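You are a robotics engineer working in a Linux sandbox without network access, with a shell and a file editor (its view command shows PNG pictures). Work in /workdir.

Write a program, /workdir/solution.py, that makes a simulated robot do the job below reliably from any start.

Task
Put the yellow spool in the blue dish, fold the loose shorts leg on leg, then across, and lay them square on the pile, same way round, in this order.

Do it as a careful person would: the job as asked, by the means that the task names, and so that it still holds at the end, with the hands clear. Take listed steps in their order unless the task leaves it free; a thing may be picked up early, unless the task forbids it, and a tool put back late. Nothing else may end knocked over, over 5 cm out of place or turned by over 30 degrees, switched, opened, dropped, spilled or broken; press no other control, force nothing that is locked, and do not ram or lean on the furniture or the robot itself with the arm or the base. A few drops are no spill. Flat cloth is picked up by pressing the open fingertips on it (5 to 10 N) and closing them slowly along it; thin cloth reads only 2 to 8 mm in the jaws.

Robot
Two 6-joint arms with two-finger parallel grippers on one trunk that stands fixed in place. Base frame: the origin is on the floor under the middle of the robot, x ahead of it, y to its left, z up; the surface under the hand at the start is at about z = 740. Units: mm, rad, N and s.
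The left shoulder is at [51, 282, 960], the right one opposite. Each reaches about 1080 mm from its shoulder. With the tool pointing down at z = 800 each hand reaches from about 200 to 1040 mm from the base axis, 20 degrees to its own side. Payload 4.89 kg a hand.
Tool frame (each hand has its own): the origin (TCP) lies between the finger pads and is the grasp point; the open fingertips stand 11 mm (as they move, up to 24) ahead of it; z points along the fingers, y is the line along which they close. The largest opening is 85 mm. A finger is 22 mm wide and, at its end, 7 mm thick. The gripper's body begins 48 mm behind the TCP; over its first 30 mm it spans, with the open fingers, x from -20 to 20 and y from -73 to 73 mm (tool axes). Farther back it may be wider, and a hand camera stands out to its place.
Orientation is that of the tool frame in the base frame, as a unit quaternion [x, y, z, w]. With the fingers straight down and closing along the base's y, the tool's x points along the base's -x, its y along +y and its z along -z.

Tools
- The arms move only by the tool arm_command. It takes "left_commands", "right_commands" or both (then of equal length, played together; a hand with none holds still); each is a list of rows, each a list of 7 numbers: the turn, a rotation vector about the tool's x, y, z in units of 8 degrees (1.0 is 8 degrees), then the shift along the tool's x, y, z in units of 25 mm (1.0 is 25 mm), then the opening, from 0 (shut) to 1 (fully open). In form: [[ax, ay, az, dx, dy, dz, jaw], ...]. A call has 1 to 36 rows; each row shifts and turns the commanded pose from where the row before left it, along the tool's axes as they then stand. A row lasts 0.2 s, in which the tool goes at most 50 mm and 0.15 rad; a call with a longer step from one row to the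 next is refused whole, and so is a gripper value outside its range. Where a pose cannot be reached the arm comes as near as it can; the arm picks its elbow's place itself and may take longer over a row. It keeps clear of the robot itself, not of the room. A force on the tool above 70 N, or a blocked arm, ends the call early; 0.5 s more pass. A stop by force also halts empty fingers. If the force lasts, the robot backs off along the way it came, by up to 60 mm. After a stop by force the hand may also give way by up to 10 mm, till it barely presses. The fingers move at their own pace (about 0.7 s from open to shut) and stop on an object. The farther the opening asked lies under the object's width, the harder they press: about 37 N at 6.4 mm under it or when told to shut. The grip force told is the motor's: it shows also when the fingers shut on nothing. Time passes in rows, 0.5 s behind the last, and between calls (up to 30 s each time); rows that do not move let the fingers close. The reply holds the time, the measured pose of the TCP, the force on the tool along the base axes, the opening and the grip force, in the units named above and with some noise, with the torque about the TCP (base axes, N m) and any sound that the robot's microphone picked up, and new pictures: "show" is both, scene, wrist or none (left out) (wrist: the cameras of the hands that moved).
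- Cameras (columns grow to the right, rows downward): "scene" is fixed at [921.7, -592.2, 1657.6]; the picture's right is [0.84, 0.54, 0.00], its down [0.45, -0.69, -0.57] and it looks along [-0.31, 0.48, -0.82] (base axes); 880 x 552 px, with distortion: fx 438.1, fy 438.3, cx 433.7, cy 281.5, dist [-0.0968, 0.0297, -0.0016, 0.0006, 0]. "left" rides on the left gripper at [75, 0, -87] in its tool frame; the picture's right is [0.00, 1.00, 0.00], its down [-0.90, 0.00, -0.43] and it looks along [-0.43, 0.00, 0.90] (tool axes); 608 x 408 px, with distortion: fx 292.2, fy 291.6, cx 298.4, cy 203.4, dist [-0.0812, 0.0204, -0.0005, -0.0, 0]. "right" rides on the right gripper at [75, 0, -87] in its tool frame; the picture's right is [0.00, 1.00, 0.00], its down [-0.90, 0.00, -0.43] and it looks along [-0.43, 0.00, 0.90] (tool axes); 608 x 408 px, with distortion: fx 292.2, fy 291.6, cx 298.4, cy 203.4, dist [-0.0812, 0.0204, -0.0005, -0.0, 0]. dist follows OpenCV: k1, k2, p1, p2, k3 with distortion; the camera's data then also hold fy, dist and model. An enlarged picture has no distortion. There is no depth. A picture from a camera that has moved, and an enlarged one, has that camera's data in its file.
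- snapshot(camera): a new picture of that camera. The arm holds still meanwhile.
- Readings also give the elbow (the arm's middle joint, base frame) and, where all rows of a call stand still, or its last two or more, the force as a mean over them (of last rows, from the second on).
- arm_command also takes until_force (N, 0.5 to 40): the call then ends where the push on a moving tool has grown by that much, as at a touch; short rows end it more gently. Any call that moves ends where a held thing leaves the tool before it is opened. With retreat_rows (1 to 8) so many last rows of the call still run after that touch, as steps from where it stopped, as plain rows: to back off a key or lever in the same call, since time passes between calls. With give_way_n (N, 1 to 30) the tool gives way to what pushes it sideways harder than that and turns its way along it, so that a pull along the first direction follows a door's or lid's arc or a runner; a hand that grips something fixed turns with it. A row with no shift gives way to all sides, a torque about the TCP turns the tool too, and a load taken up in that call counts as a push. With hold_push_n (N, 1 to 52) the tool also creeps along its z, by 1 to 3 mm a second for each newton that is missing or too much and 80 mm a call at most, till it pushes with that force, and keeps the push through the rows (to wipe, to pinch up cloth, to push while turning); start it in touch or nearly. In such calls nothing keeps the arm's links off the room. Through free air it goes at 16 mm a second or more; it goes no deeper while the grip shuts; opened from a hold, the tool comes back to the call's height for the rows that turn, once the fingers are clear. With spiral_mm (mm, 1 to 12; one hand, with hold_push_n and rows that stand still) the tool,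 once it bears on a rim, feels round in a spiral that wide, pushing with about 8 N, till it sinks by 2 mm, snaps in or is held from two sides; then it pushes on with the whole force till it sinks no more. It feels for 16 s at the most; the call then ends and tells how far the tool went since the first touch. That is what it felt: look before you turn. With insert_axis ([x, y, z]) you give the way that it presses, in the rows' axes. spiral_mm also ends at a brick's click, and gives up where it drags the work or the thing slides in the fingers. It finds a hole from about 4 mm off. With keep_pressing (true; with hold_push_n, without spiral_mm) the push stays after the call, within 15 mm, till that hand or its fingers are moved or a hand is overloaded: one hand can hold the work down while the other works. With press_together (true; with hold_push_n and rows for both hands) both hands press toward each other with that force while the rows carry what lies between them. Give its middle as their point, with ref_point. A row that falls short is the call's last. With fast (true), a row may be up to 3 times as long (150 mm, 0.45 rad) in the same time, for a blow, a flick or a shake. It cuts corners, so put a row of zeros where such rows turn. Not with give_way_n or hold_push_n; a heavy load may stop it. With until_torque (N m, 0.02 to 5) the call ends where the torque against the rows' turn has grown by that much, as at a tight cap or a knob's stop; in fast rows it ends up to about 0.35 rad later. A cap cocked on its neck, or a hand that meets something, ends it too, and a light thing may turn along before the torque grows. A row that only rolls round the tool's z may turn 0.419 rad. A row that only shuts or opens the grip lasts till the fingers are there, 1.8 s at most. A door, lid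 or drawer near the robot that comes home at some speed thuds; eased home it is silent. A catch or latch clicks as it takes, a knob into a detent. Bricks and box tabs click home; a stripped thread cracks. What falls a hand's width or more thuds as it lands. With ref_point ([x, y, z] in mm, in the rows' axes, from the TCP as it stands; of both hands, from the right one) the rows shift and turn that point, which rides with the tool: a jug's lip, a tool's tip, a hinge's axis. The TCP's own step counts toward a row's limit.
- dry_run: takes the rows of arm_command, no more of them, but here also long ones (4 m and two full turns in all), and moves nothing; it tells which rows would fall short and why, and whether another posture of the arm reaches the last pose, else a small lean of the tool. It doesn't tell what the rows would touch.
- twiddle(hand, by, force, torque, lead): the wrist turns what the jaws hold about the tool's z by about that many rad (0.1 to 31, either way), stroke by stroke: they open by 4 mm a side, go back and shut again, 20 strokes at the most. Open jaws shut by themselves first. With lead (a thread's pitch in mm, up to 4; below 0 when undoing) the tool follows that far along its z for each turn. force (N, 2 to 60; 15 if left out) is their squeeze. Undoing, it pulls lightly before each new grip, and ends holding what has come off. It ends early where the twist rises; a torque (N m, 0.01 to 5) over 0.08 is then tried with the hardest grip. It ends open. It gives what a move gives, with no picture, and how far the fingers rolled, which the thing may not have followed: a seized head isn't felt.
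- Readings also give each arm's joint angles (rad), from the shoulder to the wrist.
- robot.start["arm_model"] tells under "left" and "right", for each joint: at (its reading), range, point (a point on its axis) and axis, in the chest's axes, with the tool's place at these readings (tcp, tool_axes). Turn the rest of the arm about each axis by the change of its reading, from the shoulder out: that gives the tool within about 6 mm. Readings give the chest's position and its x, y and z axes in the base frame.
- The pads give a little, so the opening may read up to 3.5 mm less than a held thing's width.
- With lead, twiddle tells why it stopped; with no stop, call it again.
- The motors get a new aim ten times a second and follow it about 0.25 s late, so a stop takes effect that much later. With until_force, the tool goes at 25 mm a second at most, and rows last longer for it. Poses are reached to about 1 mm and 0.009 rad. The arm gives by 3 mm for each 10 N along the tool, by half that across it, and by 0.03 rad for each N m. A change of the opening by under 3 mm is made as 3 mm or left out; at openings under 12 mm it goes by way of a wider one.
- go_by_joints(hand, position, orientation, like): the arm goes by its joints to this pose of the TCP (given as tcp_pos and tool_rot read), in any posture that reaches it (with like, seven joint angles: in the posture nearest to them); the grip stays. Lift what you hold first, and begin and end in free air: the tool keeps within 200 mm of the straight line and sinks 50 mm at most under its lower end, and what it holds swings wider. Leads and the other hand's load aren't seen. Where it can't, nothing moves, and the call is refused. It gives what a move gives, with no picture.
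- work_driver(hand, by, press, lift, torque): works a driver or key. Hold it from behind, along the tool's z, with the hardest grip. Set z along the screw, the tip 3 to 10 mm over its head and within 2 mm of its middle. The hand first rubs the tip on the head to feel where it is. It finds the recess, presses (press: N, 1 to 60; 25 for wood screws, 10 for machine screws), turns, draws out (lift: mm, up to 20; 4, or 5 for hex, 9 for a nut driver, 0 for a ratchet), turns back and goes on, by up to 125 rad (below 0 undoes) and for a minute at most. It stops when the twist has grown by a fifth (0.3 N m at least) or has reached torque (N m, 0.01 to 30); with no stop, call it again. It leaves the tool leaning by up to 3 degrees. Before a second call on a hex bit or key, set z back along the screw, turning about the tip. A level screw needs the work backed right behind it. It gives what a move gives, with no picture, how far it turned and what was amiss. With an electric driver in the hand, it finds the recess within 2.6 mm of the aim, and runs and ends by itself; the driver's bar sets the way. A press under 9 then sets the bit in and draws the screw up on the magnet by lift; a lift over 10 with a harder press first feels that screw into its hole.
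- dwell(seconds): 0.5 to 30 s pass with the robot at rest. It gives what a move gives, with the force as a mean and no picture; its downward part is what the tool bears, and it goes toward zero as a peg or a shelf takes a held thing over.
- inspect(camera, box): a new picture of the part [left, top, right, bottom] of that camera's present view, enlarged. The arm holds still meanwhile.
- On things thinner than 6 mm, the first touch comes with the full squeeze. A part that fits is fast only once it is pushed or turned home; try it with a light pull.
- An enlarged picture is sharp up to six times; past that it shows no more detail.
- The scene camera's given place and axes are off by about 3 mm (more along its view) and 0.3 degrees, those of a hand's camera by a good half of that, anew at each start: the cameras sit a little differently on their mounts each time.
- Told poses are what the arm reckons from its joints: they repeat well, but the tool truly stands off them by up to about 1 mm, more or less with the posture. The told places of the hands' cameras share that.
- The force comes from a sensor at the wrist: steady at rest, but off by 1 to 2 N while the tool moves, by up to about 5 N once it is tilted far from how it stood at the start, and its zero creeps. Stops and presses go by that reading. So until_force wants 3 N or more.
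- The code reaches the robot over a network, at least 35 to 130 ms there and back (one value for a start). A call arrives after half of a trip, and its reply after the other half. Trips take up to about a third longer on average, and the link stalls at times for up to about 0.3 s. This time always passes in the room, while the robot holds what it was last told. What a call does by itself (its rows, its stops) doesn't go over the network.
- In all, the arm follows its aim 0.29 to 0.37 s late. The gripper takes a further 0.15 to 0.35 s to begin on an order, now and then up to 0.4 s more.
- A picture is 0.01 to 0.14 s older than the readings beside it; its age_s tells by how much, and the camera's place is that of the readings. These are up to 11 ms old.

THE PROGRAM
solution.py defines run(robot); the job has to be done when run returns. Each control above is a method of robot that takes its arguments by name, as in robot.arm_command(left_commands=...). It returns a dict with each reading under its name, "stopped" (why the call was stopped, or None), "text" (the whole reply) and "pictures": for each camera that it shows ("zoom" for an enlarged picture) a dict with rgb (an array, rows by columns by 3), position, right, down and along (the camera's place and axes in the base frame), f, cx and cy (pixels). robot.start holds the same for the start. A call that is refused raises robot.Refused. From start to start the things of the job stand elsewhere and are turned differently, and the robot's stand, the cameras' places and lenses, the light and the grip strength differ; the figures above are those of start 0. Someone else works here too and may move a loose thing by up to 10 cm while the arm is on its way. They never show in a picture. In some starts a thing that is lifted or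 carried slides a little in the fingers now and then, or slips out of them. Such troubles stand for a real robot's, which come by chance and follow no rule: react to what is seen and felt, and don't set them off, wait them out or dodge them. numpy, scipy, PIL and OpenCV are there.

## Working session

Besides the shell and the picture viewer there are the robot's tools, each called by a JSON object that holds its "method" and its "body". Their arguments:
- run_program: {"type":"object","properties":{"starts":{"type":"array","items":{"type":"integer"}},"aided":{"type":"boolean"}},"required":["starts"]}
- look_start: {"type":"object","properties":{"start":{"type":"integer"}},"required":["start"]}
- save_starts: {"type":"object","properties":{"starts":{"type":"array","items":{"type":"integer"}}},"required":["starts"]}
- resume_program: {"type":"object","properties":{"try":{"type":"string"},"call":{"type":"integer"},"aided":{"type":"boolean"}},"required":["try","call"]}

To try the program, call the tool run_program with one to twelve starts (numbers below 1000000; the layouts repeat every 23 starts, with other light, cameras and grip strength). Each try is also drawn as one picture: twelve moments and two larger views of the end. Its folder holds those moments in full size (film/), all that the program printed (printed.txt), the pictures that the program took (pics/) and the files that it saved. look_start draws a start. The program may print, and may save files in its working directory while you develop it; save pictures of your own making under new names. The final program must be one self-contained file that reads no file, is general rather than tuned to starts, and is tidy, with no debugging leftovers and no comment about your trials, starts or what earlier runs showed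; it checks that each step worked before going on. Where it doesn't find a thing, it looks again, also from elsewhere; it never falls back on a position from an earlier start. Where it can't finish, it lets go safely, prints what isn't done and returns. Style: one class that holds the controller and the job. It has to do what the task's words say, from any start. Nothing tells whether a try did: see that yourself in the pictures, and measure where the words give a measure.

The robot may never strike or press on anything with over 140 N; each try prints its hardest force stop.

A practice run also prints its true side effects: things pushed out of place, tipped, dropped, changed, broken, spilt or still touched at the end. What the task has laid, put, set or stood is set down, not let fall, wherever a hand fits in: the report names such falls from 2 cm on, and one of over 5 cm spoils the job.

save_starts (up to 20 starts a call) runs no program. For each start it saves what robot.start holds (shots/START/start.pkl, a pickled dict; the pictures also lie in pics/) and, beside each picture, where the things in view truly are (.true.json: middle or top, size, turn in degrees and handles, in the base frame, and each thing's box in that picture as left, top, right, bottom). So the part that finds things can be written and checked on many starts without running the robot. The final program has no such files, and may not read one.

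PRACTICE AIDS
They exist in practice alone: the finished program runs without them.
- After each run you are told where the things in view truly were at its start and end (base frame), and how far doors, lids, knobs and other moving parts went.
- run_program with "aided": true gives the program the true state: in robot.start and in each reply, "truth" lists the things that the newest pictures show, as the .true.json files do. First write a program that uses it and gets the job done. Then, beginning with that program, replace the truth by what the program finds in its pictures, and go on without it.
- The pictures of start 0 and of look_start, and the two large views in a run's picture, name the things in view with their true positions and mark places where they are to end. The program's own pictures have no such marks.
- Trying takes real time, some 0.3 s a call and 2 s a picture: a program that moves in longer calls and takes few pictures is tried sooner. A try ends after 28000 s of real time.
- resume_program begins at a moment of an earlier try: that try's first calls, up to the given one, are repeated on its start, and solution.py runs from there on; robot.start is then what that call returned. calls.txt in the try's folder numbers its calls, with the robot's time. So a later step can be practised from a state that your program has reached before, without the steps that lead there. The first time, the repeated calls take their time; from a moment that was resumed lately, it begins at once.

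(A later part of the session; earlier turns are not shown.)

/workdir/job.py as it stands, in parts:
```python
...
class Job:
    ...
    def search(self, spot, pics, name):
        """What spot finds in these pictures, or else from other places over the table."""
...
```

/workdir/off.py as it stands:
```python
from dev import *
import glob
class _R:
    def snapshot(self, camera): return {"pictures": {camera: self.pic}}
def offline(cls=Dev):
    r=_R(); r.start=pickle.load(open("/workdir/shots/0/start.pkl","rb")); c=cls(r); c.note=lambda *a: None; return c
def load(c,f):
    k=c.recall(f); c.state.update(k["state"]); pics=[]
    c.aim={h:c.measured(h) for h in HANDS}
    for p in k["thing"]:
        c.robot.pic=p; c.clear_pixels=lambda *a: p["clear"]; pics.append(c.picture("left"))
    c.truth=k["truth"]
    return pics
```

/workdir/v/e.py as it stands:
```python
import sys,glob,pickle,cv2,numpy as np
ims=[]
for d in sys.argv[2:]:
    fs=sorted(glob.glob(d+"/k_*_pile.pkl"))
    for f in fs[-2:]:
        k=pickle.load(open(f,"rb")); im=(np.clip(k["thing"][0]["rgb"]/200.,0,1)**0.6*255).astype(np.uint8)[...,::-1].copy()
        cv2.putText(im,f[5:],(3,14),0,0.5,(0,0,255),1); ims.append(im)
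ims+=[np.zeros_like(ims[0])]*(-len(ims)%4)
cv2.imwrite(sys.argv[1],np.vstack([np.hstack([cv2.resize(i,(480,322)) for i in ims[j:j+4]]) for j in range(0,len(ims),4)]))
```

{"method": "run_program", "body": {"starts": [48,57,63,68,53,56,49,51,66,64,55,60], "aided": true}}

```text
start 48: the program ran to its end; ended at 325 s after 144 calls; force stops 0; side effects: suit shorts is still touched; picture: runs/025_start48/film.png
truly, at the start (base frame, mm): yellow spool middle [468.0, -124.0, 758.0], turned -155.0 degrees; fold dish top [535.0, -300.0, 744.0], turned 5.0 degrees; loose pinstripe shorts middle [568.0, 206.0, 776.0], its own corners (two of the hem, then the upper outer ends) [[520.0, 223.0, 741.0], [515.0, 104.0, 741.0], [624.0, 83.0, 744.0], [659.0, 229.0, 742.0]], the middle of its top edge [582.0, 129.0, 741.0], 18% lying open; blue dish middle [535.0, -300.0, 751.0], turned 5.0 degrees
truly, at the end (base frame, mm): yellow spool middle [534.0, -301.0, 762.0], turned 5.0 degrees; fold dish top [535.0, -300.0, 744.0], turned 5.0 degrees; loose pinstripe shorts middle [624.0, -651.0, 787.0], its own corners (two of the hem, then the upper outer ends) [[631.0, -766.0, 773.0], [672.0, -766.0, 784.0], [755.0, -731.0, 788.0], [735.0, -740.0, 787.0]], the middle of its top edge [795.0, -579.0, 802.0], 25% lying open; folded pinstripe shorts middle [642.0, -701.0, 764.0], turned -113.0 degrees; folded pinstripe shorts middle [634.0, -693.0, 748.0], turned -115.0 degrees
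crash TimeoutError()

start 57: the program ran to its end; ended at 344 s after 145 calls; force stops 0; side effects: none; picture: runs/025_start57/film.png
truly, at the start (base frame, mm): yellow spool middle [357.0, -120.0, 758.0], turned -51.0 degrees; fold dish top [748.0, -370.0, 744.0], turned -90.0 degrees; loose pinstripe shorts middle [553.0, 280.0, 776.0], its own corners (two of the hem, then the upper outer ends) [[502.0, 290.0, 741.0], [512.0, 172.0, 741.0], [623.0, 164.0, 744.0], [640.0, 314.0, 742.0]], the middle of its top edge [575.0, 205.0, 741.0], 17% lying open; blue dish middle [748.0, -370.0, 751.0], turned -90.0 degrees
truly, at the end (base frame, mm): yellow spool middle [748.0, -370.0, 762.0], turned -90.0 degrees; fold dish top [748.0, -370.0, 744.0], turned -90.0 degrees; loose pinstripe shorts middle [605.0, 92.0, 746.0], its own corners (two of the hem, then the upper outer ends) [[398.0, -84.0, 753.0], [381.0, 380.0, 752.0], [838.0, 265.0, 743.0], [832.0, -86.0, 749.0]], the middle of its top edge [836.0, 95.0, 744.0], 83% lying open
crash TimeoutError()

start 63: the program ran to its end; ended at 350 s after 142 calls; force stops 0; side effects: none; picture: runs/025_start63/film.png
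truly, at the start (base frame, mm): yellow spool middle [706.0, -243.0, 758.0], turned -6.0 degrees; fold dish top [731.0, -117.0, 744.0], turned 172.0 degrees; loose pinstripe shorts middle [653.0, 250.0, 776.0], its own corners (two of the hem, then the upper outer ends) [[602.0, 250.0, 741.0], [634.0, 137.0, 741.0], [745.0, 151.0, 744.0], [732.0, 301.0, 742.0]], the middle of its top edge [690.0, 181.0, 741.0], 17% lying open; blue dish middle [731.0, -117.0, 751.0], turned 172.0 degrees
truly, at the end (base frame, mm): yellow spool middle [737.0, -123.0, 762.0], turned -5.0 degrees; fold dish top [729.0, -125.0, 744.0], turned 176.0 degrees; loose pinstripe shorts middle [705.0, 221.0, 744.0], its own corners (two of the hem, then the upper outer ends) [[480.0, 505.0, 755.0], [456.0, -57.0, 757.0], [925.0, 44.0, 741.0], [940.0, 383.0, 745.0]], the middle of its top edge [934.0, 213.0, 744.0], 90% lying open; blue dish middle [729.0, -125.0, 751.0], turned 176.0 degrees
crash TimeoutError()

start 68: the program ran to its end; ended at 349 s after 149 calls; force stops 0; side effects: suit shorts is still touched; picture: runs/025_start68/film.png
truly, at the start (base frame, mm): yellow spool middle [634.0, -106.0, 758.0], turned -79.0 degrees; fold dish top [848.0, -420.0, 744.0], turned -90.0 degrees; loose pinstripe shorts middle [691.0, 202.0, 776.0], its own corners (two of the hem, then the upper outer ends) [[642.0, 219.0, 741.0], [636.0, 101.0, 741.0], [745.0, 78.0, 744.0], [781.0, 224.0, 742.0]], the middle of its top edge [703.0, 125.0, 741.0], 17% lying open
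truly, at the end (base frame, mm): yellow spool middle [848.0, -416.0, 762.0], turned 90.0 degrees; fold dish top [848.0, -420.0, 744.0], turned -90.0 degrees; loose pinstripe shorts middle [493.0, 224.0, 790.0], its own corners (two of the hem, then the upper outer ends) [[567.0, 133.0, 741.0], [397.0, -82.0, 749.0], [585.0, 312.0, 743.0], [548.0, 427.0, 958.0]], the middle of its top edge [510.0, 410.0, 830.0], 29% lying open
crash TimeoutError()

start 53: the program ran to its end; ended at 337 s after 140 calls; force stops 0; side effects: suit shorts is still touched; picture: runs/025_start53/film.png
truly, at the start (base frame, mm): yellow spool middle [759.0, -353.0, 758.0], turned -121.0 degrees; fold dish top [898.0, -620.0, 744.0], turned -90.0 degrees; loose pinstripe shorts middle [673.0, -33.0, 776.0], its own corners (two of the hem, then the upper outer ends) [[628.0, -10.0, 741.0], [606.0, -126.0, 741.0], [710.0, -163.0, 744.0], [767.0, -24.0, 742.0]], the middle of its top edge [675.0, -111.0, 741.0], 17% lying open; folded pinstripe shorts middle [604.0, -709.0, 764.0], turned -88.0 degrees; folded pinstripe shorts middle [585.0, -723.0, 748.0], turned -91.0 degrees; blue dish middle [898.0, -620.0, 751.0], turned -90.0 degrees
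truly, at the end (base frame, mm): yellow spool middle [898.0, -622.0, 762.0], turned 90.0 degrees; fold dish top [898.0, -620.0, 744.0], turned -90.0 degrees; loose pinstripe shorts middle [1049.0, 41.0, 1021.0], its own corners (two of the hem, then the upper outer ends) [[1020.0, 350.0, 1251.0], [1017.0, -232.0, 1222.0], [1084.0, -141.0, 817.0], [1070.0, 196.0, 804.0]], the middle of its top edge [1047.0, 28.0, 797.0], 14% lying open
crash TimeoutError()

start 56: the program ran to its end; ended at 351 s after 144 calls; force stops 2, the hardest at 70 N; side effects: suit shorts is still touched; picture: runs/025_start56/film.png
truly, at the start (base frame, mm): yellow spool middle [592.0, -184.0, 758.0], turned -114.0 degrees; fold dish top [748.0, -570.0, 744.0], turned -90.0 degrees; loose pinstripe shorts middle [543.0, 2.0, 776.0], its own corners (two of the hem, then the upper outer ends) [[492.0, -2.0, 741.0], [533.0, -113.0, 741.0], [642.0, -91.0, 744.0], [618.0, 58.0, 742.0]], the middle of its top edge [585.0, -64.0, 741.0], 17% lying open; blue dish middle [748.0, -570.0, 751.0], turned -90.0 degrees; folded pinstripe shorts middle [491.0, -746.0, 764.0], turned -78.0 degrees; folded pinstripe shorts middle [477.0, -755.0, 748.0], turned -81.0 degrees
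truly, at the end (base frame, mm): yellow spool middle [748.0, -568.0, 762.0], turned 90.0 degrees; fold dish top [748.0, -570.0, 744.0], turned -90.0 degrees; loose pinstripe shorts middle [578.0, -322.0, 886.0], its own corners (two of the hem, then the upper outer ends) [[516.0, -441.0, 942.0], [663.0, -36.0, 757.0], [599.0, -479.0, 833.0], [544.0, -415.0, 1045.0]], the middle of its top edge [583.0, -421.0, 1019.0], 26% lying open; blue dish middle [748.0, -570.0, 751.0], turned -90.0 degrees
The pinch was cut short: stopped in row 8 (left hand): the force on the tool passed its limit at 70 N (the readings are from after the stop); the commanded pose is now the measured one
The pinch was cut short: stopped in row 8 (right hand): the force on the tool passed its limit at 70 N (the readings are from after the stop); the commanded pose is now the measured one
crash TimeoutError()

start 49: the program ran to its end; ended at 302 s after 140 calls; force stops 0; side effects: none; picture: runs/025_start49/film.png
truly, at the start (base frame, mm): yellow spool middle [400.0, -153.0, 758.0], turned -16.0 degrees; fold dish top [698.0, -320.0, 744.0], turned -90.0 degrees; loose pinstripe shorts middle [403.0, 299.0, 776.0], its own corners (two of the hem, then the upper outer ends) [[352.0, 304.0, 741.0], [373.0, 187.0, 741.0], [484.0, 190.0, 744.0], [487.0, 340.0, 742.0]], the middle of its top edge [433.0, 226.0, 741.0], 17% lying open; blue dish middle [698.0, -320.0, 751.0], turned -90.0 degrees; folded pinstripe shorts middle [440.0, -518.0, 764.0], turned -78.0 degrees
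truly, at the end (base frame, mm): yellow spool middle [700.0, -320.0, 762.0], turned 90.0 degrees; fold dish top [698.0, -320.0, 744.0], turned -90.0 degrees; loose pinstripe shorts middle [420.0, -496.0, 782.0], its own corners (two of the hem, then the upper outer ends) [[497.0, -618.0, 783.0], [526.0, -628.0, 790.0], [585.0, -516.0, 768.0], [561.0, -523.0, 794.0]], the middle of its top edge [537.0, -347.0, 800.0], 30% lying open; folded pinstripe shorts middle [440.0, -518.0, 764.0], turned -78.0 degrees; folded pinstripe shorts middle [426.0, -527.0, 748.0], turned -81.0 degrees
The spool is in the dish, and the shorts lie folded on the pile.

start 51: the program ran to its end; ended at 335 s after 145 calls; force stops 0; side effects: suit shorts is still touched; picture: runs/025_start51/film.png
truly, at the start (base frame, mm): yellow spool middle [560.0, -167.0, 758.0], turned 73.0 degrees; fold dish top [798.0, -420.0, 744.0], turned -90.0 degrees; loose pinstripe shorts middle [536.0, 252.0, 776.0], its own corners (two of the hem, then the upper outer ends) [[485.0, 250.0, 741.0], [523.0, 138.0, 741.0], [633.0, 157.0, 744.0], [613.0, 306.0, 742.0]], the middle of its top edge [577.0, 185.0, 741.0], 17% lying open
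truly, at the end (base frame, mm): yellow spool middle [796.0, -418.0, 762.0], turned 90.0 degrees; fold dish top [798.0, -420.0, 744.0], turned -90.0 degrees; loose pinstripe shorts middle [683.0, 106.0, 752.0], its own corners (two of the hem, then the upper outer ends) [[711.0, -92.0, 761.0], [340.0, 278.0, 752.0], [833.0, 270.0, 742.0], [714.0, 50.0, 743.0]], the middle of its top edge [801.0, 180.0, 748.0], 52% lying open; blue dish middle [798.0, -420.0, 751.0], turned -90.0 degrees
crash TimeoutError()

start 66: the program ran to its end; ended at 354 s after 152 calls; force stops 0; side effects: suit shorts is still touched; picture: runs/025_start66/film.png
truly, at the start (base frame, mm): yellow spool middle [567.0, -28.0, 758.0], turned 134.0 degrees; fold dish top [848.0, -270.0, 744.0], turned -90.0 degrees; loose pinstripe shorts middle [572.0, 383.0, 776.0], its own corners (two of the hem, then the upper outer ends) [[529.0, 411.0, 741.0], [494.0, 298.0, 741.0], [594.0, 249.0, 744.0], [666.0, 382.0, 742.0]], the middle of its top edge [565.0, 305.0, 741.0], 18% lying open; folded pinstripe shorts middle [602.0, -415.0, 764.0], turned -106.0 degrees; folded pinstripe shorts middle [589.0, -412.0, 748.0], turned -109.0 degrees; blue dish middle [848.0, -270.0, 751.0], turned -90.0 degrees
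truly, at the end (base frame, mm): yellow spool middle [847.0, -269.0, 762.0], turned 90.0 degrees; fold dish top [848.0, -270.0, 744.0], turned -90.0 degrees; loose pinstripe shorts middle [719.0, -98.0, 904.0], its own corners (two of the hem, then the upper outer ends) [[498.0, -180.0, 769.0], [494.0, -213.0, 760.0], [918.0, 19.0, 843.0], [919.0, 31.0, 855.0]], the middle of its top edge [942.0, -9.0, 1015.0], 17% lying open; folded pinstripe shorts middle [602.0, -415.0, 764.0], turned -106.0 degrees; folded pinstripe shorts middle [589.0, -412.0, 748.0], turned -109.0 degrees; blue dish middle [848.0, -270.0, 751.0], turned -90.0 degrees
crash TimeoutError()

start 64: the program ran to its end; ended at 348 s after 141 calls; force stops 0; side effects: suit shorts is still touched; picture: runs/025_start64/film.png
truly, at the start (base frame, mm): yellow spool middle [406.0, -301.0, 758.0], turned 75.0 degrees; fold dish top [698.0, -470.0, 744.0], turned -90.0 degrees; loose pinstripe shorts middle [504.0, 193.0, 776.0], its own corners (two of the hem, then the upper outer ends) [[453.0, 197.0, 741.0], [477.0, 81.0, 741.0], [588.0, 86.0, 744.0], [586.0, 237.0, 742.0]], the middle of its top edge [536.0, 121.0, 741.0], 17% lying open; blue dish middle [698.0, -470.0, 751.0], turned -90.0 degrees; folded pinstripe shorts middle [446.0, -561.0, 764.0], turned -76.0 degrees; folded pinstripe shorts middle [431.0, -569.0, 748.0], turned -78.0 degrees
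truly, at the end (base frame, mm): yellow spool middle [697.0, -471.0, 762.0], turned -90.0 degrees; fold dish top [698.0, -470.0, 744.0], turned -90.0 degrees; loose pinstripe shorts middle [555.0, -286.0, 831.0], its own corners (two of the hem, then the upper outer ends) [[572.0, 34.0, 752.0], [535.0, -299.0, 741.0], [500.0, -422.0, 1060.0], [513.0, -377.0, 781.0]], the middle of its top edge [539.0, -413.0, 949.0], 31% lying open; folded pinstripe shorts middle [446.0, -561.0, 764.0], turned -76.0 degrees; folded pinstripe shorts middle [431.0, -569.0, 748.0], turned -78.0 degrees; blue dish middle [698.0, -470.0, 751.0], turned -90.0 degrees
crash TimeoutError()

start 55: the program ran to its end; ended at 341 s after 146 calls; force stops 0; side effects: suit shorts is still touched; picture: runs/025_start55/film.png
truly, at the start (base frame, mm): yellow spool middle [693.0, -167.0, 758.0], turned -134.0 degrees; fold dish top [898.0, -320.0, 744.0], turned -90.0 degrees; loose pinstripe shorts middle [687.0, 334.0, 776.0], its own corners (two of the hem, then the upper outer ends) [[642.0, 357.0, 741.0], [620.0, 240.0, 741.0], [725.0, 204.0, 744.0], [780.0, 344.0, 742.0]], the middle of its top edge [690.0, 256.0, 741.0], 17% lying open; folded pinstripe shorts middle [617.0, -489.0, 764.0], turned -91.0 degrees; folded pinstripe shorts middle [598.0, -501.0, 748.0], turned -94.0 degrees
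truly, at the end (base frame, mm): yellow spool middle [897.0, -322.0, 762.0], turned -90.0 degrees; fold dish top [898.0, -320.0, 744.0], turned -90.0 degrees; loose pinstripe shorts middle [539.0, 438.0, 816.0], its own corners (two of the hem, then the upper outer ends) [[617.0, 299.0, 750.0], [627.0, 425.0, 810.0], [626.0, 371.0, 756.0], [618.0, 435.0, 899.0]], the middle of its top edge [639.0, 508.0, 765.0], 19% lying open
crash TimeoutError()

start 60: the program ran to its end; ended at 389 s after 162 calls; force stops 0; side effects: suit shorts is still touched; picture: runs/025_start60/film.png
truly, at the start (base frame, mm): yellow spool middle [507.0, -127.0, 758.0], turned 155.0 degrees; fold dish top [848.0, -370.0, 744.0], turned -90.0 degrees; loose pinstripe shorts middle [613.0, 288.0, 776.0], its own corners (two of the hem, then the upper outer ends) [[563.0, 296.0, 741.0], [577.0, 179.0, 741.0], [688.0, 175.0, 744.0], [699.0, 325.0, 742.0]], the middle of its top edge [639.0, 214.0, 741.0], 17% lying open
truly, at the end (base frame, mm): yellow spool middle [854.0, -376.0, 762.0], turned -90.0 degrees; fold dish top [848.0, -370.0, 744.0], turned -90.0 degrees; loose pinstripe shorts middle [1008.0, 24.0, 1117.0], its own corners (two of the hem, then the upper outer ends) [[999.0, 419.0, 1240.0], [984.0, -63.0, 825.0], [979.0, -237.0, 1205.0], [1054.0, -11.0, 1009.0]], the middle of its top edge [1010.0, -135.0, 1115.0], 16% lying open
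crash TimeoutError()
```

```bash
cd /workdir; cat > v/sum.py <<'E'
import sys,re
for d in sys.argv[1:]:
    out=[]; k=None; seen=set()
    for l in open(d+"/log.txt"):
        m=re.match(r"\[\s*\d+\s+([\d.]+)\] (.*)",l)
        if not m: continue
        t,r=float(m[1]),m[2]
        if r.startswith("kept") and r.endswith("look"): k=r.split()[1]; out.append(f"\n   {t:.0f} k{k}")
        elif r.startswith("fit"):
            n=r.split()[1]; mm=re.search(r"misfit ([\d.]+) area ([\d.]+)",r); out.append({"23":"S","13":"H","9":"F"}[n]+f"{float(mm[1]):.0f}/{float(mm[2])/1000:.0f}")
        elif r.startswith("edges"): out.append("e["+",".join(x[0] for x in re.findall(r"'(seam|waist)'",r))+"]")
        elif r.startswith("trail"): out.append("trail")
        elif r.startswith("lay "): out.append("lay"+r.split("span")[1].split(".")[0].replace(" ",""))
        elif r.startswith("fold "): out.append("FOLD")
        elif r.startswith("bridge"): out.append("br"+str(re.findall(r"int64\((\d+)\), np.float64\((\d+)",r)).replace("'","").replace(" ",""))
        elif r.startswith("flaps"): out.append(r)
        elif r.startswith("pile plan"): out.append("PILE "+r[10:50])
        elif r.startswith("on pile"): out.append("\n     "+re.sub(r"(\.\d)\d+",r"\1",r))
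        elif r.startswith("ERROR"): out.append("!"+r[6:60])
        elif "70 N" in r: out.append("!70N")
    s=" ".join(out)
    print(d, s if "-l" in sys.argv[0] else s.replace("\n   ","| "))
E
python3 v/sum.py runs/025_start*
```

```text
runs/025_start48 | 36 k4 S322/41 e[] trail trail lay590 | 118 k10 S207/150 e[s] lay590 | 148 k12 S235/170 e[w] lay293 | 174 k14 S58/199 br[(44,156),(58,124)] !stopped in row 1 (right hand): the held thing left the | 197 k16 S80/201 br[(38,32),(38,32)] FOLD | 227 k19 H33/117 flaps 0.0 FOLD | 250 k22 F20/75 F6/72 PILE 20 (7.5, 51, 0, [(28, 20), (-12, 20)], [ |   on pile 0.9 27.5 lag 28.3 near-left 6.4 near 27.4 13.5 far -1.7 right -3.5 !the shorts are not in the hand |   on pile 0.9 27.5 lag 28.3 near-left 4.8 near 26.9 12.7 far -1.8 right -3.5
runs/025_start49 | 39 k4 S343/40 e[] trail trail lay590 | 119 k10 S285/163 e[s] lay590 | 150 k12 S242/174 e[w,s,s] lay277 | 176 k14 S22/211 br[(44,148),(58,120)] | 197 k16 br[(36,32),(36,32)] FOLD | 226 k19 H30/114 flaps 0.0 FOLD | 248 k22 F27/74 F6/72 PILE 0 (0.2, 0, 0, [(32, 6), (-12, 20)], [[32 |   on pile 1.0 12.0 lag 0.3 near-left 7.6 near 9.4 12.5 far 10.7 right -3.2
runs/025_start51 | 37 k4 S326/39 e[] trail trail lay590 | 112 k10 S230/141 e[s] lay590 | 138 k12 S131/172 e[w,s] lay269 | 163 k14 S20/219 br[(44,108),(58,52)] | 185 k16 br[(0,32),(0,32)] FOLD | 213 k19 H35/114 flaps 0.0 FOLD | 238 k22 F67/71 H115/71 S309/71 e[] trail trail lay590 | 315 k28 S257/105 e[w,w] lay337
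runs/025_start53 | 29 k2 S342/40 e[] trail trail lay590 | 93 k8 S131/176 e[w,s] lay270 | 117 k10 S22/210 br[(44,148),(58,108)] | 134 k12 br[(28,32),(28,32)] FOLD | 161 k15 H35/119 S273/119 e[s,s] lay575 | 194 k17 S138/167 e[] trail trail lay533 | 270 k23 S228/131 e[] trail trail
runs/025_start55 | 28 k2 S343/40 e[] trail trail lay590 | 102 k8 S219/147 e[s] lay590 | 130 k10 S234/171 e[w,s] lay273 | 156 k12 S50/199 br[(44,156),(56,124)] !stopped in row 1 (right hand): the held thing left the | 176 k14 S87/200 e[w,s,s] lay590 | 205 k16 S130/175 e[s,w,s] lay251 | 230 k18 S58/193 br[(42,160),(58,124)] | 254 k20 br[(18,32),(18,32)] FOLD | 287 k23 H31/117 flaps 0.0 FOLD | 316 k26 F57/75 H90/75 S287/75 e[] trail
runs/025_start56 | 36 k4 S342/40 e[] trail trail lay590 | 114 k10 S224/139 e[s] !70N lay590 | 144 k12 S124/178 e[w,s,s] lay284 | 171 k14 S25/221 br[(44,132),(58,88)] !stopped in row 1 (right hand): the held thing left the | 197 k16 S136/221 e[s,w,s] lay590 | 229 k18 S229/144 e[s] !70N lay590 | 256 k20 S137/169 e[w,s] lay280 | 283 k22 S57/200 br[(44,140),(58,108)] !stopped in row 1 (right hand): the held thing left the | 307 k24 S116/200 e[w,s,s] trail trail
runs/025_start57 | 40 k4 S339/39 e[] trail trail lay590 | 117 k10 S205/143 e[s] lay590 | 144 k12 S131/172 e[w,s] lay274 | 172 k14 S35/222 br[(44,148),(58,116)] !stopped in row 1 (right hand): the held thing left the | 199 k16 S96/218 e[w,s,s] !the shorts are not in the hand | 240 k18 S305/54 e[w] trail trail lay590 | 313 k24 S238/174 e[w,s,s] lay281 | 339 k26 S64/195 br[(44,156),(56,132)]
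runs/025_start60 | 36 k4 S340/40 e[] trail trail lay590 | 111 k10 S229/147 e[s] lay590 | 138 k12 S115/175 e[w,s] lay294 | 164 k14 S48/218 br[(44,156),(56,124)] !stopped in row 1 (right hand): the held thing left the | 186 k16 S83/216 e[w,s] lay590 | 216 k18 S241/180 e[w,s] lay274 | 242 k20 S24/217 br[(42,164),(58,132)] !stopped in row 1 (right hand): the held thing left the | 268 k22 S66/217 br[(44,32),(44,32)] FOLD !stopped in row 2 (right hand): the held thing left the | 296 k24 S175/215 e[s,s,w] lay590 | 326 k26 S145/142 e[s] trail trail
runs/025_start63 | 33 k2 S334/40 e[] trail trail lay590 | 108 k8 S203/136 e[s] lay590 | 136 k10 S236/161 e[w] lay283 | 162 k12 S28/219 br[(44,132),(58,92)] !stopped in row 1 (right hand): the held thing left the | 186 k14 S130/219 e[s,w,s] lay590 | 215 k16 S170/132 e[] trail trail lay590 | 291 k22 S191/145 e[s] lay590 | 318 k24 S122/171 e[w] lay279 | 346 k26 S16/212 br[(44,136),(58,92)]
runs/025_start64 | 36 k4 S344/40 e[] trail trail lay590 | 104 k10 S219/148 e[s] lay590 | 133 k12 S159/158 e[] trail trail lay590 | 213 k18 S247/93 e[] trail trail lay590 | 292 k24 S253/95 e[] trail trail
runs/025_start66 | 40 k4 S342/41 e[] trail trail lay590 | 109 k10 S231/186 e[w,s,s] lay285 | 136 k12 S48/196 br[(44,152),(58,120)] | 158 k14 br[(26,32),(26,32)] FOLD | 187 k17 H33/115 flaps 0.0 FOLD | 211 k20 F100/103 H82/103 S280/103 e[] trail trail lay590 | 290 k26 S301/161 e[w,s] lay274 | 317 k28 S47/198 br[(44,136),(58,96)] | 337 k30 br[(14,32),(14,32)] FOLD
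runs/025_start68 | 32 k2 S352/40 e[] trail trail lay590 | 106 k8 S136/176 e[s] lay590 | 133 k10 S232/170 e[s] lay446 | 162 k12 S110/185 e[w,s] lay590 | 196 k14 S227/142 e[s] lay590 | 226 k16 S128/171 e[w,s] lay269 | 251 k18 S37/204 br[(44,140),(58,104)] | 274 k20 br[(18,32),(18,32)] FOLD | 302 k23 H23/115 flaps 0.0 FOLD | 326 k26 F65/70 H95/70 S292/70 e[] trail
```

```bash
cd /workdir && r=runs/025_start; python3 zoom.py v/s.jpg 330 384 ${r}48/k_14* ${r}48/k_16* ${r}48/k_19* ${r}48/k_22* ${r}53/k_15* ${r}49/k_14* ${r}49/k_16* ${r}49/k_19* ${r}49/k_22* ${r}56/k_16* ${r}51/k_14* ${r}51/k_16* ${r}51/k_19* ${r}51/k_22* ${r}63/k_14* ${r}55/k_18* ${r}55/k_20* ${r}55/k_23* ${r}55/k_26* ${r}60/k_24*; python3 zoom.py v/a.jpg 330 384 ${r}66/k_12* ${r}66/k_14* ${r}66/k_17* ${r}66/k_20* ${r}57/k_16* ${r}68/k_18* ${r}68/k_20* ${r}68/k_23* ${r}68/k_26* ${r}60/k_22*
```

```text
(no output)
```

View /workdir/v/s.jpg

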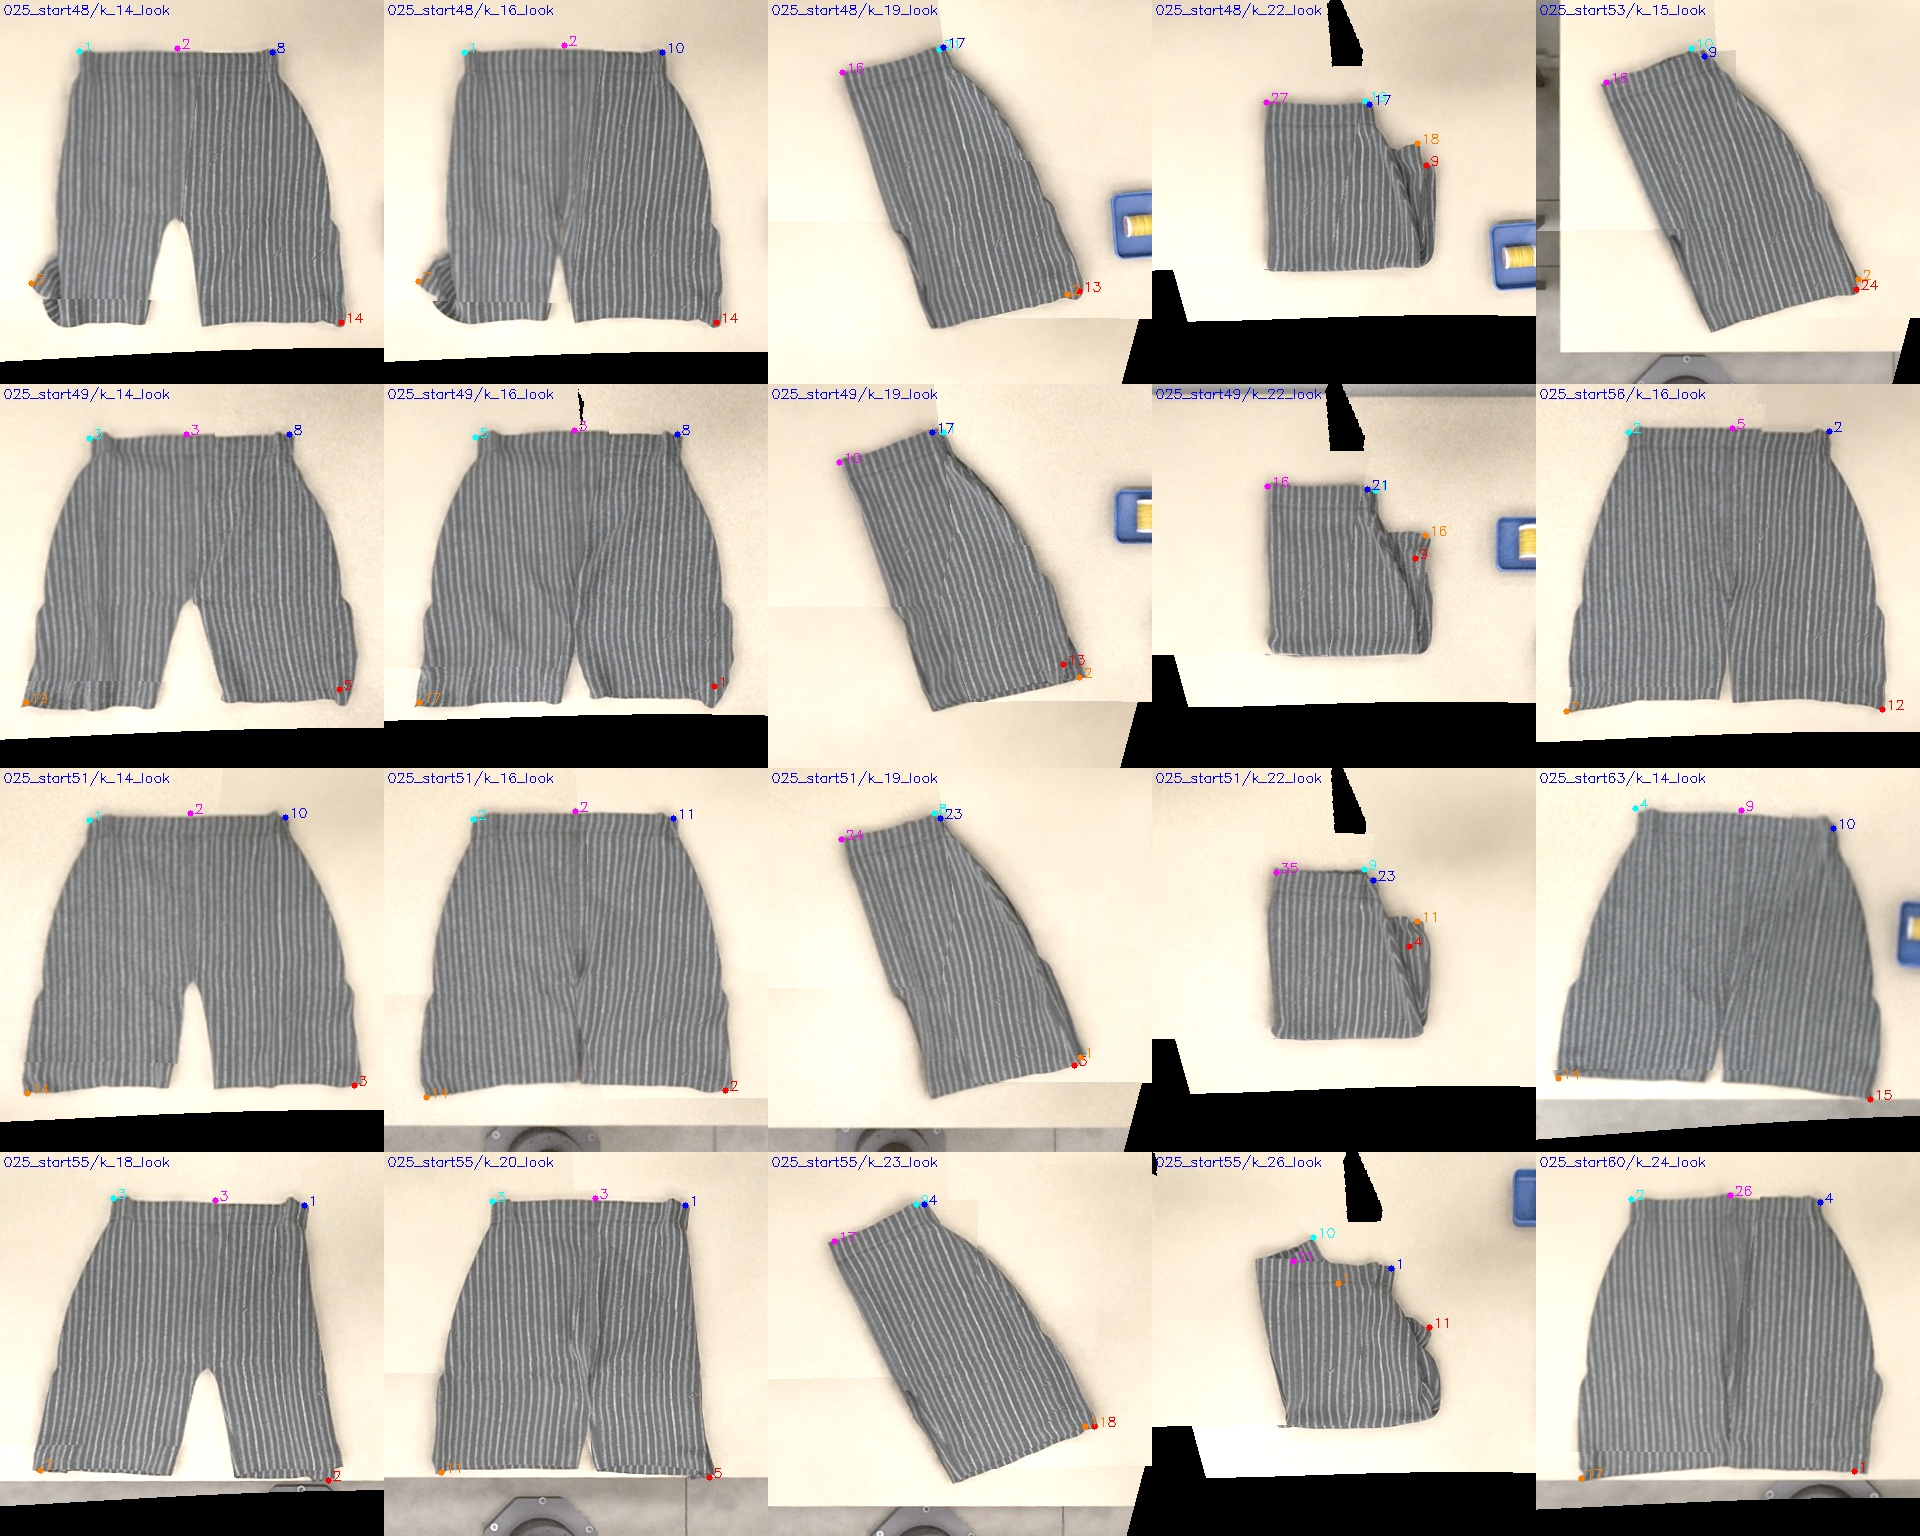

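View /workdir/v/a.jpg

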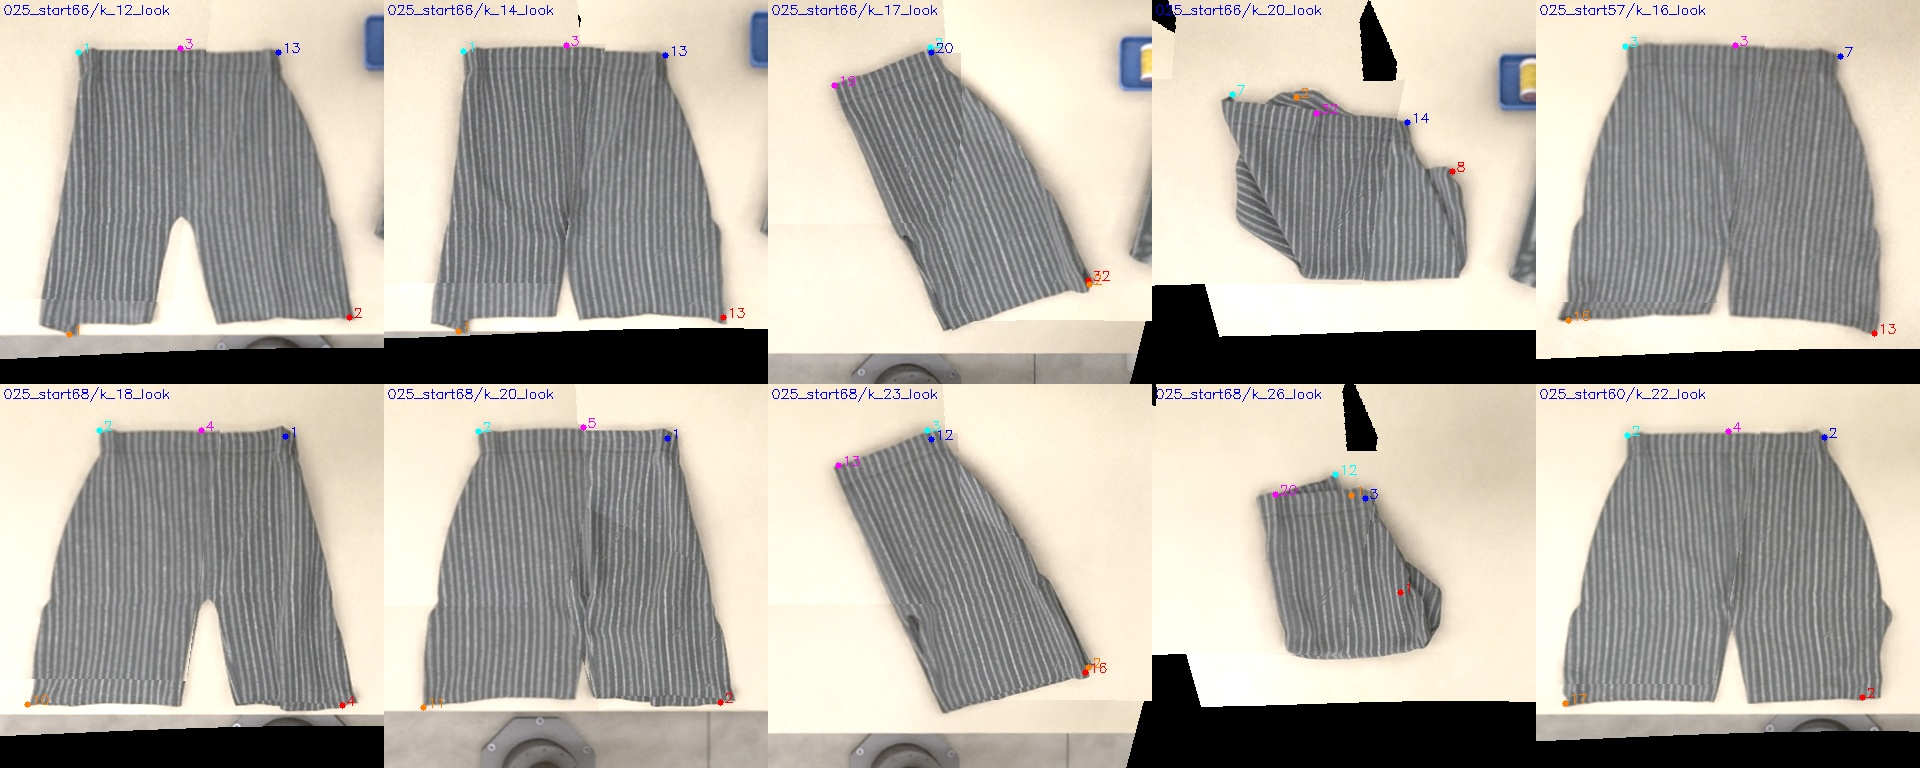

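```bash
cd /workdir && for s in 48 49 51 55 66 68; do echo == $s; grep -E -A8 "\] (flaps|pile plan) " runs/025_start$s/log.txt | grep -E "\] fold|pile plan|cmd (2|8) "  | cut -c1-170; done; grep -B4 -A3 "70 N" runs/025_start56/log.txt | cut -c1-200;  grep -A22 "on pile" runs/025_start48/log.txt | cut -c1-200 | head -30
```

```text
== 48
[ 1763  226.9] fold [519.   0.] 0 32 {'left': (array([531.,  89., 766.]), -73, 0), 'right': (array([585., -88., 766.]), -253, 0)}
[ 1869  238.1]  cmd 8 {'hold_push_n': 7.0} L[530, 90, 769] g7.3 F[0.7, -0.7, 5.7] R[585, -88, 768] g8.8 F[-0.7, 0.3, 7.0] miss 3  
[ 1888  239.2]  cmd 2  L[530, 91, 796] g7.3 F[0.9, -1.0, -1.2] R[584, -88, 795] g8.4 F[-0.3, 0.7, -0.3] miss 4  
[ 1927  241.4]  cmd 8 {'fast': True} L[850, 95, 1056] g6.8 F[-0.6, -0.6, -1.3] R[849, -92, 1056] g8.4 F[-0.1, 0.2, -0.7] miss 5  
[ 2013  254.0] pile plan 20 (7.5, 51, 0, [(28, 20), (-12, 20)], [[67, 67, 62, 63, 54, 54, 54, 54], [3, 3, 3, 3, 3, 3, 10, 23]]) (array([ 577.9, -513. ]), -23.357914535766
[ 2173  270.9]  cmd 8 {'hold_push_n': 7.0} L[529, 110, 771] g7.3 F[-2.0, -1.3, 8.4] R[535, -110, 772] g7.9 F[-0.5, -1.1, 7.5] miss 6  
[ 2189  272.0]  cmd 2  L[530, 110, 798] g6.8 F[0.0, -0.9, -0.4] R[535, -110, 799] g6.8 F[0.5, -0.6, -0.4] miss 3  
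== 49
[ 1742  225.5] fold [521.   0.] 0 32 {'left': (array([539.,  81., 766.]), -73, 0), 'right': (array([593., -92., 766.]), -253, 0)}
[ 1833  236.0]  cmd 8 {'hold_push_n': 7.0} L[538, 81, 771] g6.8 F[-0.3, -0.5, 7.5] R[593, -92, 770] g7.6 F[-0.5, 0.4, 7.0] miss 5  
[ 1847  237.1]  cmd 2  L[538, 81, 798] g6.4 F[0.1, -0.1, -0.8] R[592, -92, 797] g7.2 F[0.8, 0.8, -0.3] miss 3  
[ 1892  239.4]  cmd 8 {'fast': True} L[851, 90, 1057] g6.4 F[-0.1, 0.0, -1.2] R[852, -90, 1057] g7.2 F[0.1, 0.6, -1.3] miss 3  
[ 1995  251.3] pile plan 0 (0.2, 0, 0, [(32, 6), (-12, 20)], [[32, 32, 32, 32, 32, 32, 33, 41], [12, 12, 12, 12, 12, 14, 18, 23]]) (array([ 277.3, -397.9]), 11.7992864750
[ 2115  264.4]  cmd 8 {'hold_push_n': 7.0} L[536, 108, 774] g9.2 F[-1.5, -0.7, 12.7] R[536, -115, 776] g6.4 F[1.5, 0.7, 9.4] miss 3  
[ 2132  265.6]  cmd 2  L[536, 108, 799] g7.6 F[0.5, -0.7, 0.2] R[535, -115, 801] g6.0 F[0.9, -0.4, 0.2] miss 5  
== 51
[ 1611  213.3] fold [521.   0.] 0 32 {'left': (array([533.,  83., 766.]), -72, 0), 'right': (array([586., -86., 766.]), -252, 0)}
[ 1689  224.0]  cmd 8 {'hold_push_n': 7.0} L[535, 82, 769] g7.6 F[0.6, -1.0, 7.6] R[586, -86, 770] g8.2 F[-1.3, -0.7, 9.6] miss 4  
[ 1703  225.1]  cmd 2  L[533, 83, 796] g7.3 F[-0.1, -0.4, 0.1] R[586, -86, 797] g5.9 F[0.1, 0.8, -0.8] miss 4  
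[ 1735  227.3]  cmd 8 {'fast': True} L[850, 87, 1056] g7.3 F[-1.2, -0.6, -1.6] R[851, -88, 1055] g5.9 F[0.3, -0.3, -1.0] miss 5  
== 55
[ 2204  287.0] fold [519.   0.] 0 32 {'left': (array([611., 218., 766.]), -64, 0), 'right': (array([692.,  49., 766.]), -244, 0)}
[ 2361  302.7]  cmd 8 {'hold_push_n': 7.0} L[611, 219, 770] g7.6 F[0.1, -0.5, 7.3] R[692, 50, 768] g10.1 F[-0.8, 0.3, 7.1] miss 4  
[ 2378  303.8]  cmd 2  L[611, 219, 797] g7.1 F[-0.2, -1.3, -0.7] R[692, 50, 795] g10.1 F[-0.6, -0.5, 0.1] miss 3  
[ 2411  306.3]  cmd 8 {'fast': True} L[849, 95, 1056] g6.7 F[-0.9, -0.8, -2.2] R[850, -93, 1056] g7.1 F[0.1, -0.2, -0.6] miss 4  
== 66
[ 1365  186.6] fold [519.   0.] 0 32 {'left': (array([565., 140., 766.]), -68, 0), 'right': (array([635., -32., 766.]), -248, 0)}
[ 1439  196.7]  cmd 8 {'hold_push_n': 7.0} L[565, 139, 769] g10.8 F[-0.9, -1.5, 7.8] R[635, -32, 769] g11.5 F[0.3, 1.0, 5.7] miss 4  
[ 1455  197.8]  cmd 2  L[565, 139, 796] g10.1 F[0.5, 0.0, -0.6] R[634, -32, 797] g11.2 F[-0.4, 0.5, -0.7] miss 4  
[ 1487  200.9]  cmd 8 {'fast': True} L[849, 92, 1056] g9.4 F[0.2, 0.7, -2.6] R[849, -93, 1057] g10.8 F[-0.9, -0.5, -0.1] miss 4  
== 68
[ 2331  302.4] fold [519.   0.] 0 32 {'left': (array([562., 135., 766.]), -70, 0), 'right': (array([621., -29., 766.]), -250, 0)}
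[ 2413  312.3]  cmd 8 {'hold_push_n': 7.0} L[563, 136, 770] g7.2 F[2.4, -1.8, 6.7] R[620, -28, 769] g9.6 F[0.4, 0.2, 7.1] miss 4  
[ 2431  313.3]  cmd 2  L[562, 136, 798] g7.2 F[0.6, -0.6, 0.3] R[619, -29, 796] g9.2 F[-0.8, -0.3, -0.7] miss 3  
[ 2467  315.7]  cmd 8 {'fast': True} L[849, 85, 1055] g6.8 F[-0.4, 0.4, -1.0] R[848, -89, 1057] g8.8 F[0.2, -0.6, -0.8] miss 5  
[ 1076  113.5] fit 23 [ 303.4 -186.5] 34.5636787958011 misfit 224.00875172275255 area 138864.0
[ 1076  113.5] edges [('seam', np.float64(1.07), [[367.0, -310.0], [809.0, -171.0]])]
[ 1080  117.7]  cmd 12  L[363, 299, 834] g46.5 F[-0.5, 1.1, 0.9] R[786, -170, 838] g46.5 F[0.0, -0.1, -0.5] miss 3  
[ 1085  119.2]  cmd 3  L[364, 298, 764] g46.5 F[-0.4, 0.8, 0.3] R[786, -170, 767] g46.9 F[0.7, 0.4, 0.1] miss 4  
[ 1109  122.0]  cmd 8 {'hold_push_n': 7.0} L[366, 296, 765] g2.4 F[1.6, 0.5, 1.6] R[781, -162, 766] g3.1 F[-0.8, -0.6, 0.0] miss 3 stopped in row 8 (left hand): the force on the tool passed its limit 
[ 1126  123.7]  cmd 2  L[366, 296, 795] g2.4 F[0.4, 0.2, -0.9] R[781, -162, 795] g3.1 F[-0.1, -0.4, -1.0] miss 1  
[ 1162  127.2]  cmd 13 {'fast': True} L[931, 290, 1248] g2.4 F[-1.5, -0.3, -1.9] R[930, -289, 1250] g2.8 F[1.1, 1.0, -1.6] miss 2  
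[ 1185  130.2]  cmd 5 {'until_force': 4} L[931, 340, 1248] g2.4 F[-1.1, -1.7, -0.8] R[931, -339, 1250] g2.8 F[0.5, 2.0, -2.1] miss 2  
--
[ 1771  229.2] fit 23 [289.3 170.7] -30.97110243488123 misfit 228.9256405381005 area 144376.0
[ 1772  229.2] edges [('seam', np.float64(0.97), [[826.0, 181.0], [377.0, 331.0]])]
[ 1776  233.2]  cmd 11  L[804, 174, 837] g45.8 F[-0.2, 0.7, -0.4] R[378, -297, 834] g45.5 F[0.8, -0.4, 0.0] miss 2  
[ 1780  234.5]  cmd 3  L[804, 174, 768] g45.8 F[-0.3, 1.2, 0.1] R[378, -297, 765] g45.5 F[0.4, -0.2, -0.1] miss 2  
[ 1799  236.7]  cmd 8 {'hold_push_n': 7.0} L[801, 170, 767] g4.5 F[0.4, 0.1, 2.4] R[378, -297, 764] g3.1 F[-0.4, -0.2, 0.7] miss 3 stopped in row 8 (right hand): the force on the tool passed its limit
[ 1810  237.8]  cmd 2  L[801, 171, 795] g4.5 F[-0.2, 0.6, -0.4] R[378, -297, 794] g3.1 F[0.8, -0.1, -0.7] miss 2  
[ 1848  241.2]  cmd 13 {'fast': True} L[931, 290, 1249] g4.5 F[-1.3, -0.2, -1.8] R[930, -291, 1251] g3.1 F[0.7, 0.7, -2.2] miss 2  
[ 1873  243.9]  cmd 5 {'until_force': 4} L[931, 339, 1249] g4.5 F[-1.3, -1.5, -1.8] R[930, -341, 1250] g3.1 F[1.6, 2.1, -1.6] miss 1  
[ 2572  298.6] on pile 0.9783824077525158 27.568996 lag 28.34180387518528 near-left 6.427899954145289 near 27.48286563642663 13.579213574488607 far -1.7496994793261251 right -3.552677013090374
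[ 2572  298.6] truth end [[629.0, -765.0, 776.0], [667.0, -768.0, 781.0], [754.0, -731.0, 788.0], [735.0, -741.0, 787.0]] [795.0, -579.0, 802.0] 0.25 817.0
[ 2577  302.4]  cmd 14  R[630, -782, 879] g42.0 F[-0.1, 0.1, 0.1] miss 6  
[ 2584  303.6]  cmd 3  R[629, -781, 809] g42.0 F[0.4, -0.6, 0.7] miss 5  
[ 2628  307.3]  cmd 8 {'hold_push_n': 7.0} R[629, -781, 797] g0.0 F[-3.0, -0.1, 5.4] miss 15  
[ 2638  308.2]  cmd 1  R[629, -782, 806] g0.0 F[0.2, -0.6, -0.4] miss 3  
[ 2638  308.2] ERROR the shorts are not in the hand
[ 2652  309.7]  cmd 2  L[429, 521, 1136] g51.7 F[1.0, 0.1, 0.2] miss 0  
[ 2671  311.5]  cmd 3  R[629, -781, 900] g51.3 F[0.1, -0.3, -0.4] miss 1  
[ 2678  315.0]  cmd 14  L[431, 520, 1140] g51.7 F[0.5, -0.1, 0.4] R[430, -518, 1138] g51.3 F[0.1, -0.6, -0.1] miss 2  
[ 2681  317.3]  cmd 7  L[431, 520, 1140] g51.7 F[0.0, -0.3, 0.6] R[694, -685, 1140] g85.1 F[-0.1, -0.8, -0.2] miss 2  
[ 2682  317.3] kept 28 pile
[ 2682  317.3] on pile 0.9818300409988818 27.568996 lag 28.34180387518528 near-left 4.842005292833601 near 26.982470578708647 12.786266243832763 far -1.8344089674838528 right -3.552677013090374
[ 2682  317.3] truth end [[631.0, -766.0, 774.0], [661.0, -775.0, 784.0], [755.0, -731.0, 788.0], [735.0, -740.0, 787.0]] [795.0, -579.0, 802.0] 0.25 816.0
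[ 2686  321.1]  cmd 14  R[625, -781, 882] g42.5 F[0.3, -0.6, 0.5] miss 1  
[ 2691  322.4]  cmd 3  R[626, -781, 812] g42.5 F[0.0, 0.5, 0.0] miss 0  
[ 2715  324.9] CRASH Traceback (most recent call last):
  File "solution.py", line 7, in run
    job.work()
    ~~~~~~~~^^
  File "/workdir/job.py", line 1245, in work
    self.persist(step, times)
    ~~~~~~~~~~~~^^^^^^^^^^^^^
  File "/workdir/job.py", line 1224, in persist
    if step():
       ~~~~^^
  File "/workdir/job.py", line 1194, in advance
    if self.square_on_pile():
       ~~~~~~~~~~~~~~~~~~~^^
  File "/workdir/job.py", line 1162, in square_on_pile
```

```bash
cd /workdir && python3 v/e.py v/s.jpg runs/025_start{48,49}; ls runs/025_start48 runs/025_start55 | grep p_; python3 - <<'E'
import cv2,glob,numpy as np
a=cv2.imread("v/s.jpg"); ims=[]
for s in (48,49,51,55,66,68):
    f=sorted(glob.glob(f"runs/025_start{s}/p_*hung*"))[1]; im=cv2.resize(cv2.imread(f),(640,402)); cv2.putText(im,str(s),(5,20),0,0.7,(0,0,255),2); ims.append(im)
cv2.imwrite("v/s.jpg",np.vstack([a,np.hstack(ims[:3]),np.hstack(ims[3:])]))
E
```

```text
p_18_hung_scene.jpg
p_21_hung_scene.jpg
p_25_carried_scene.jpg
p_22_hung_scene.jpg
p_25_hung_scene.jpg
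```

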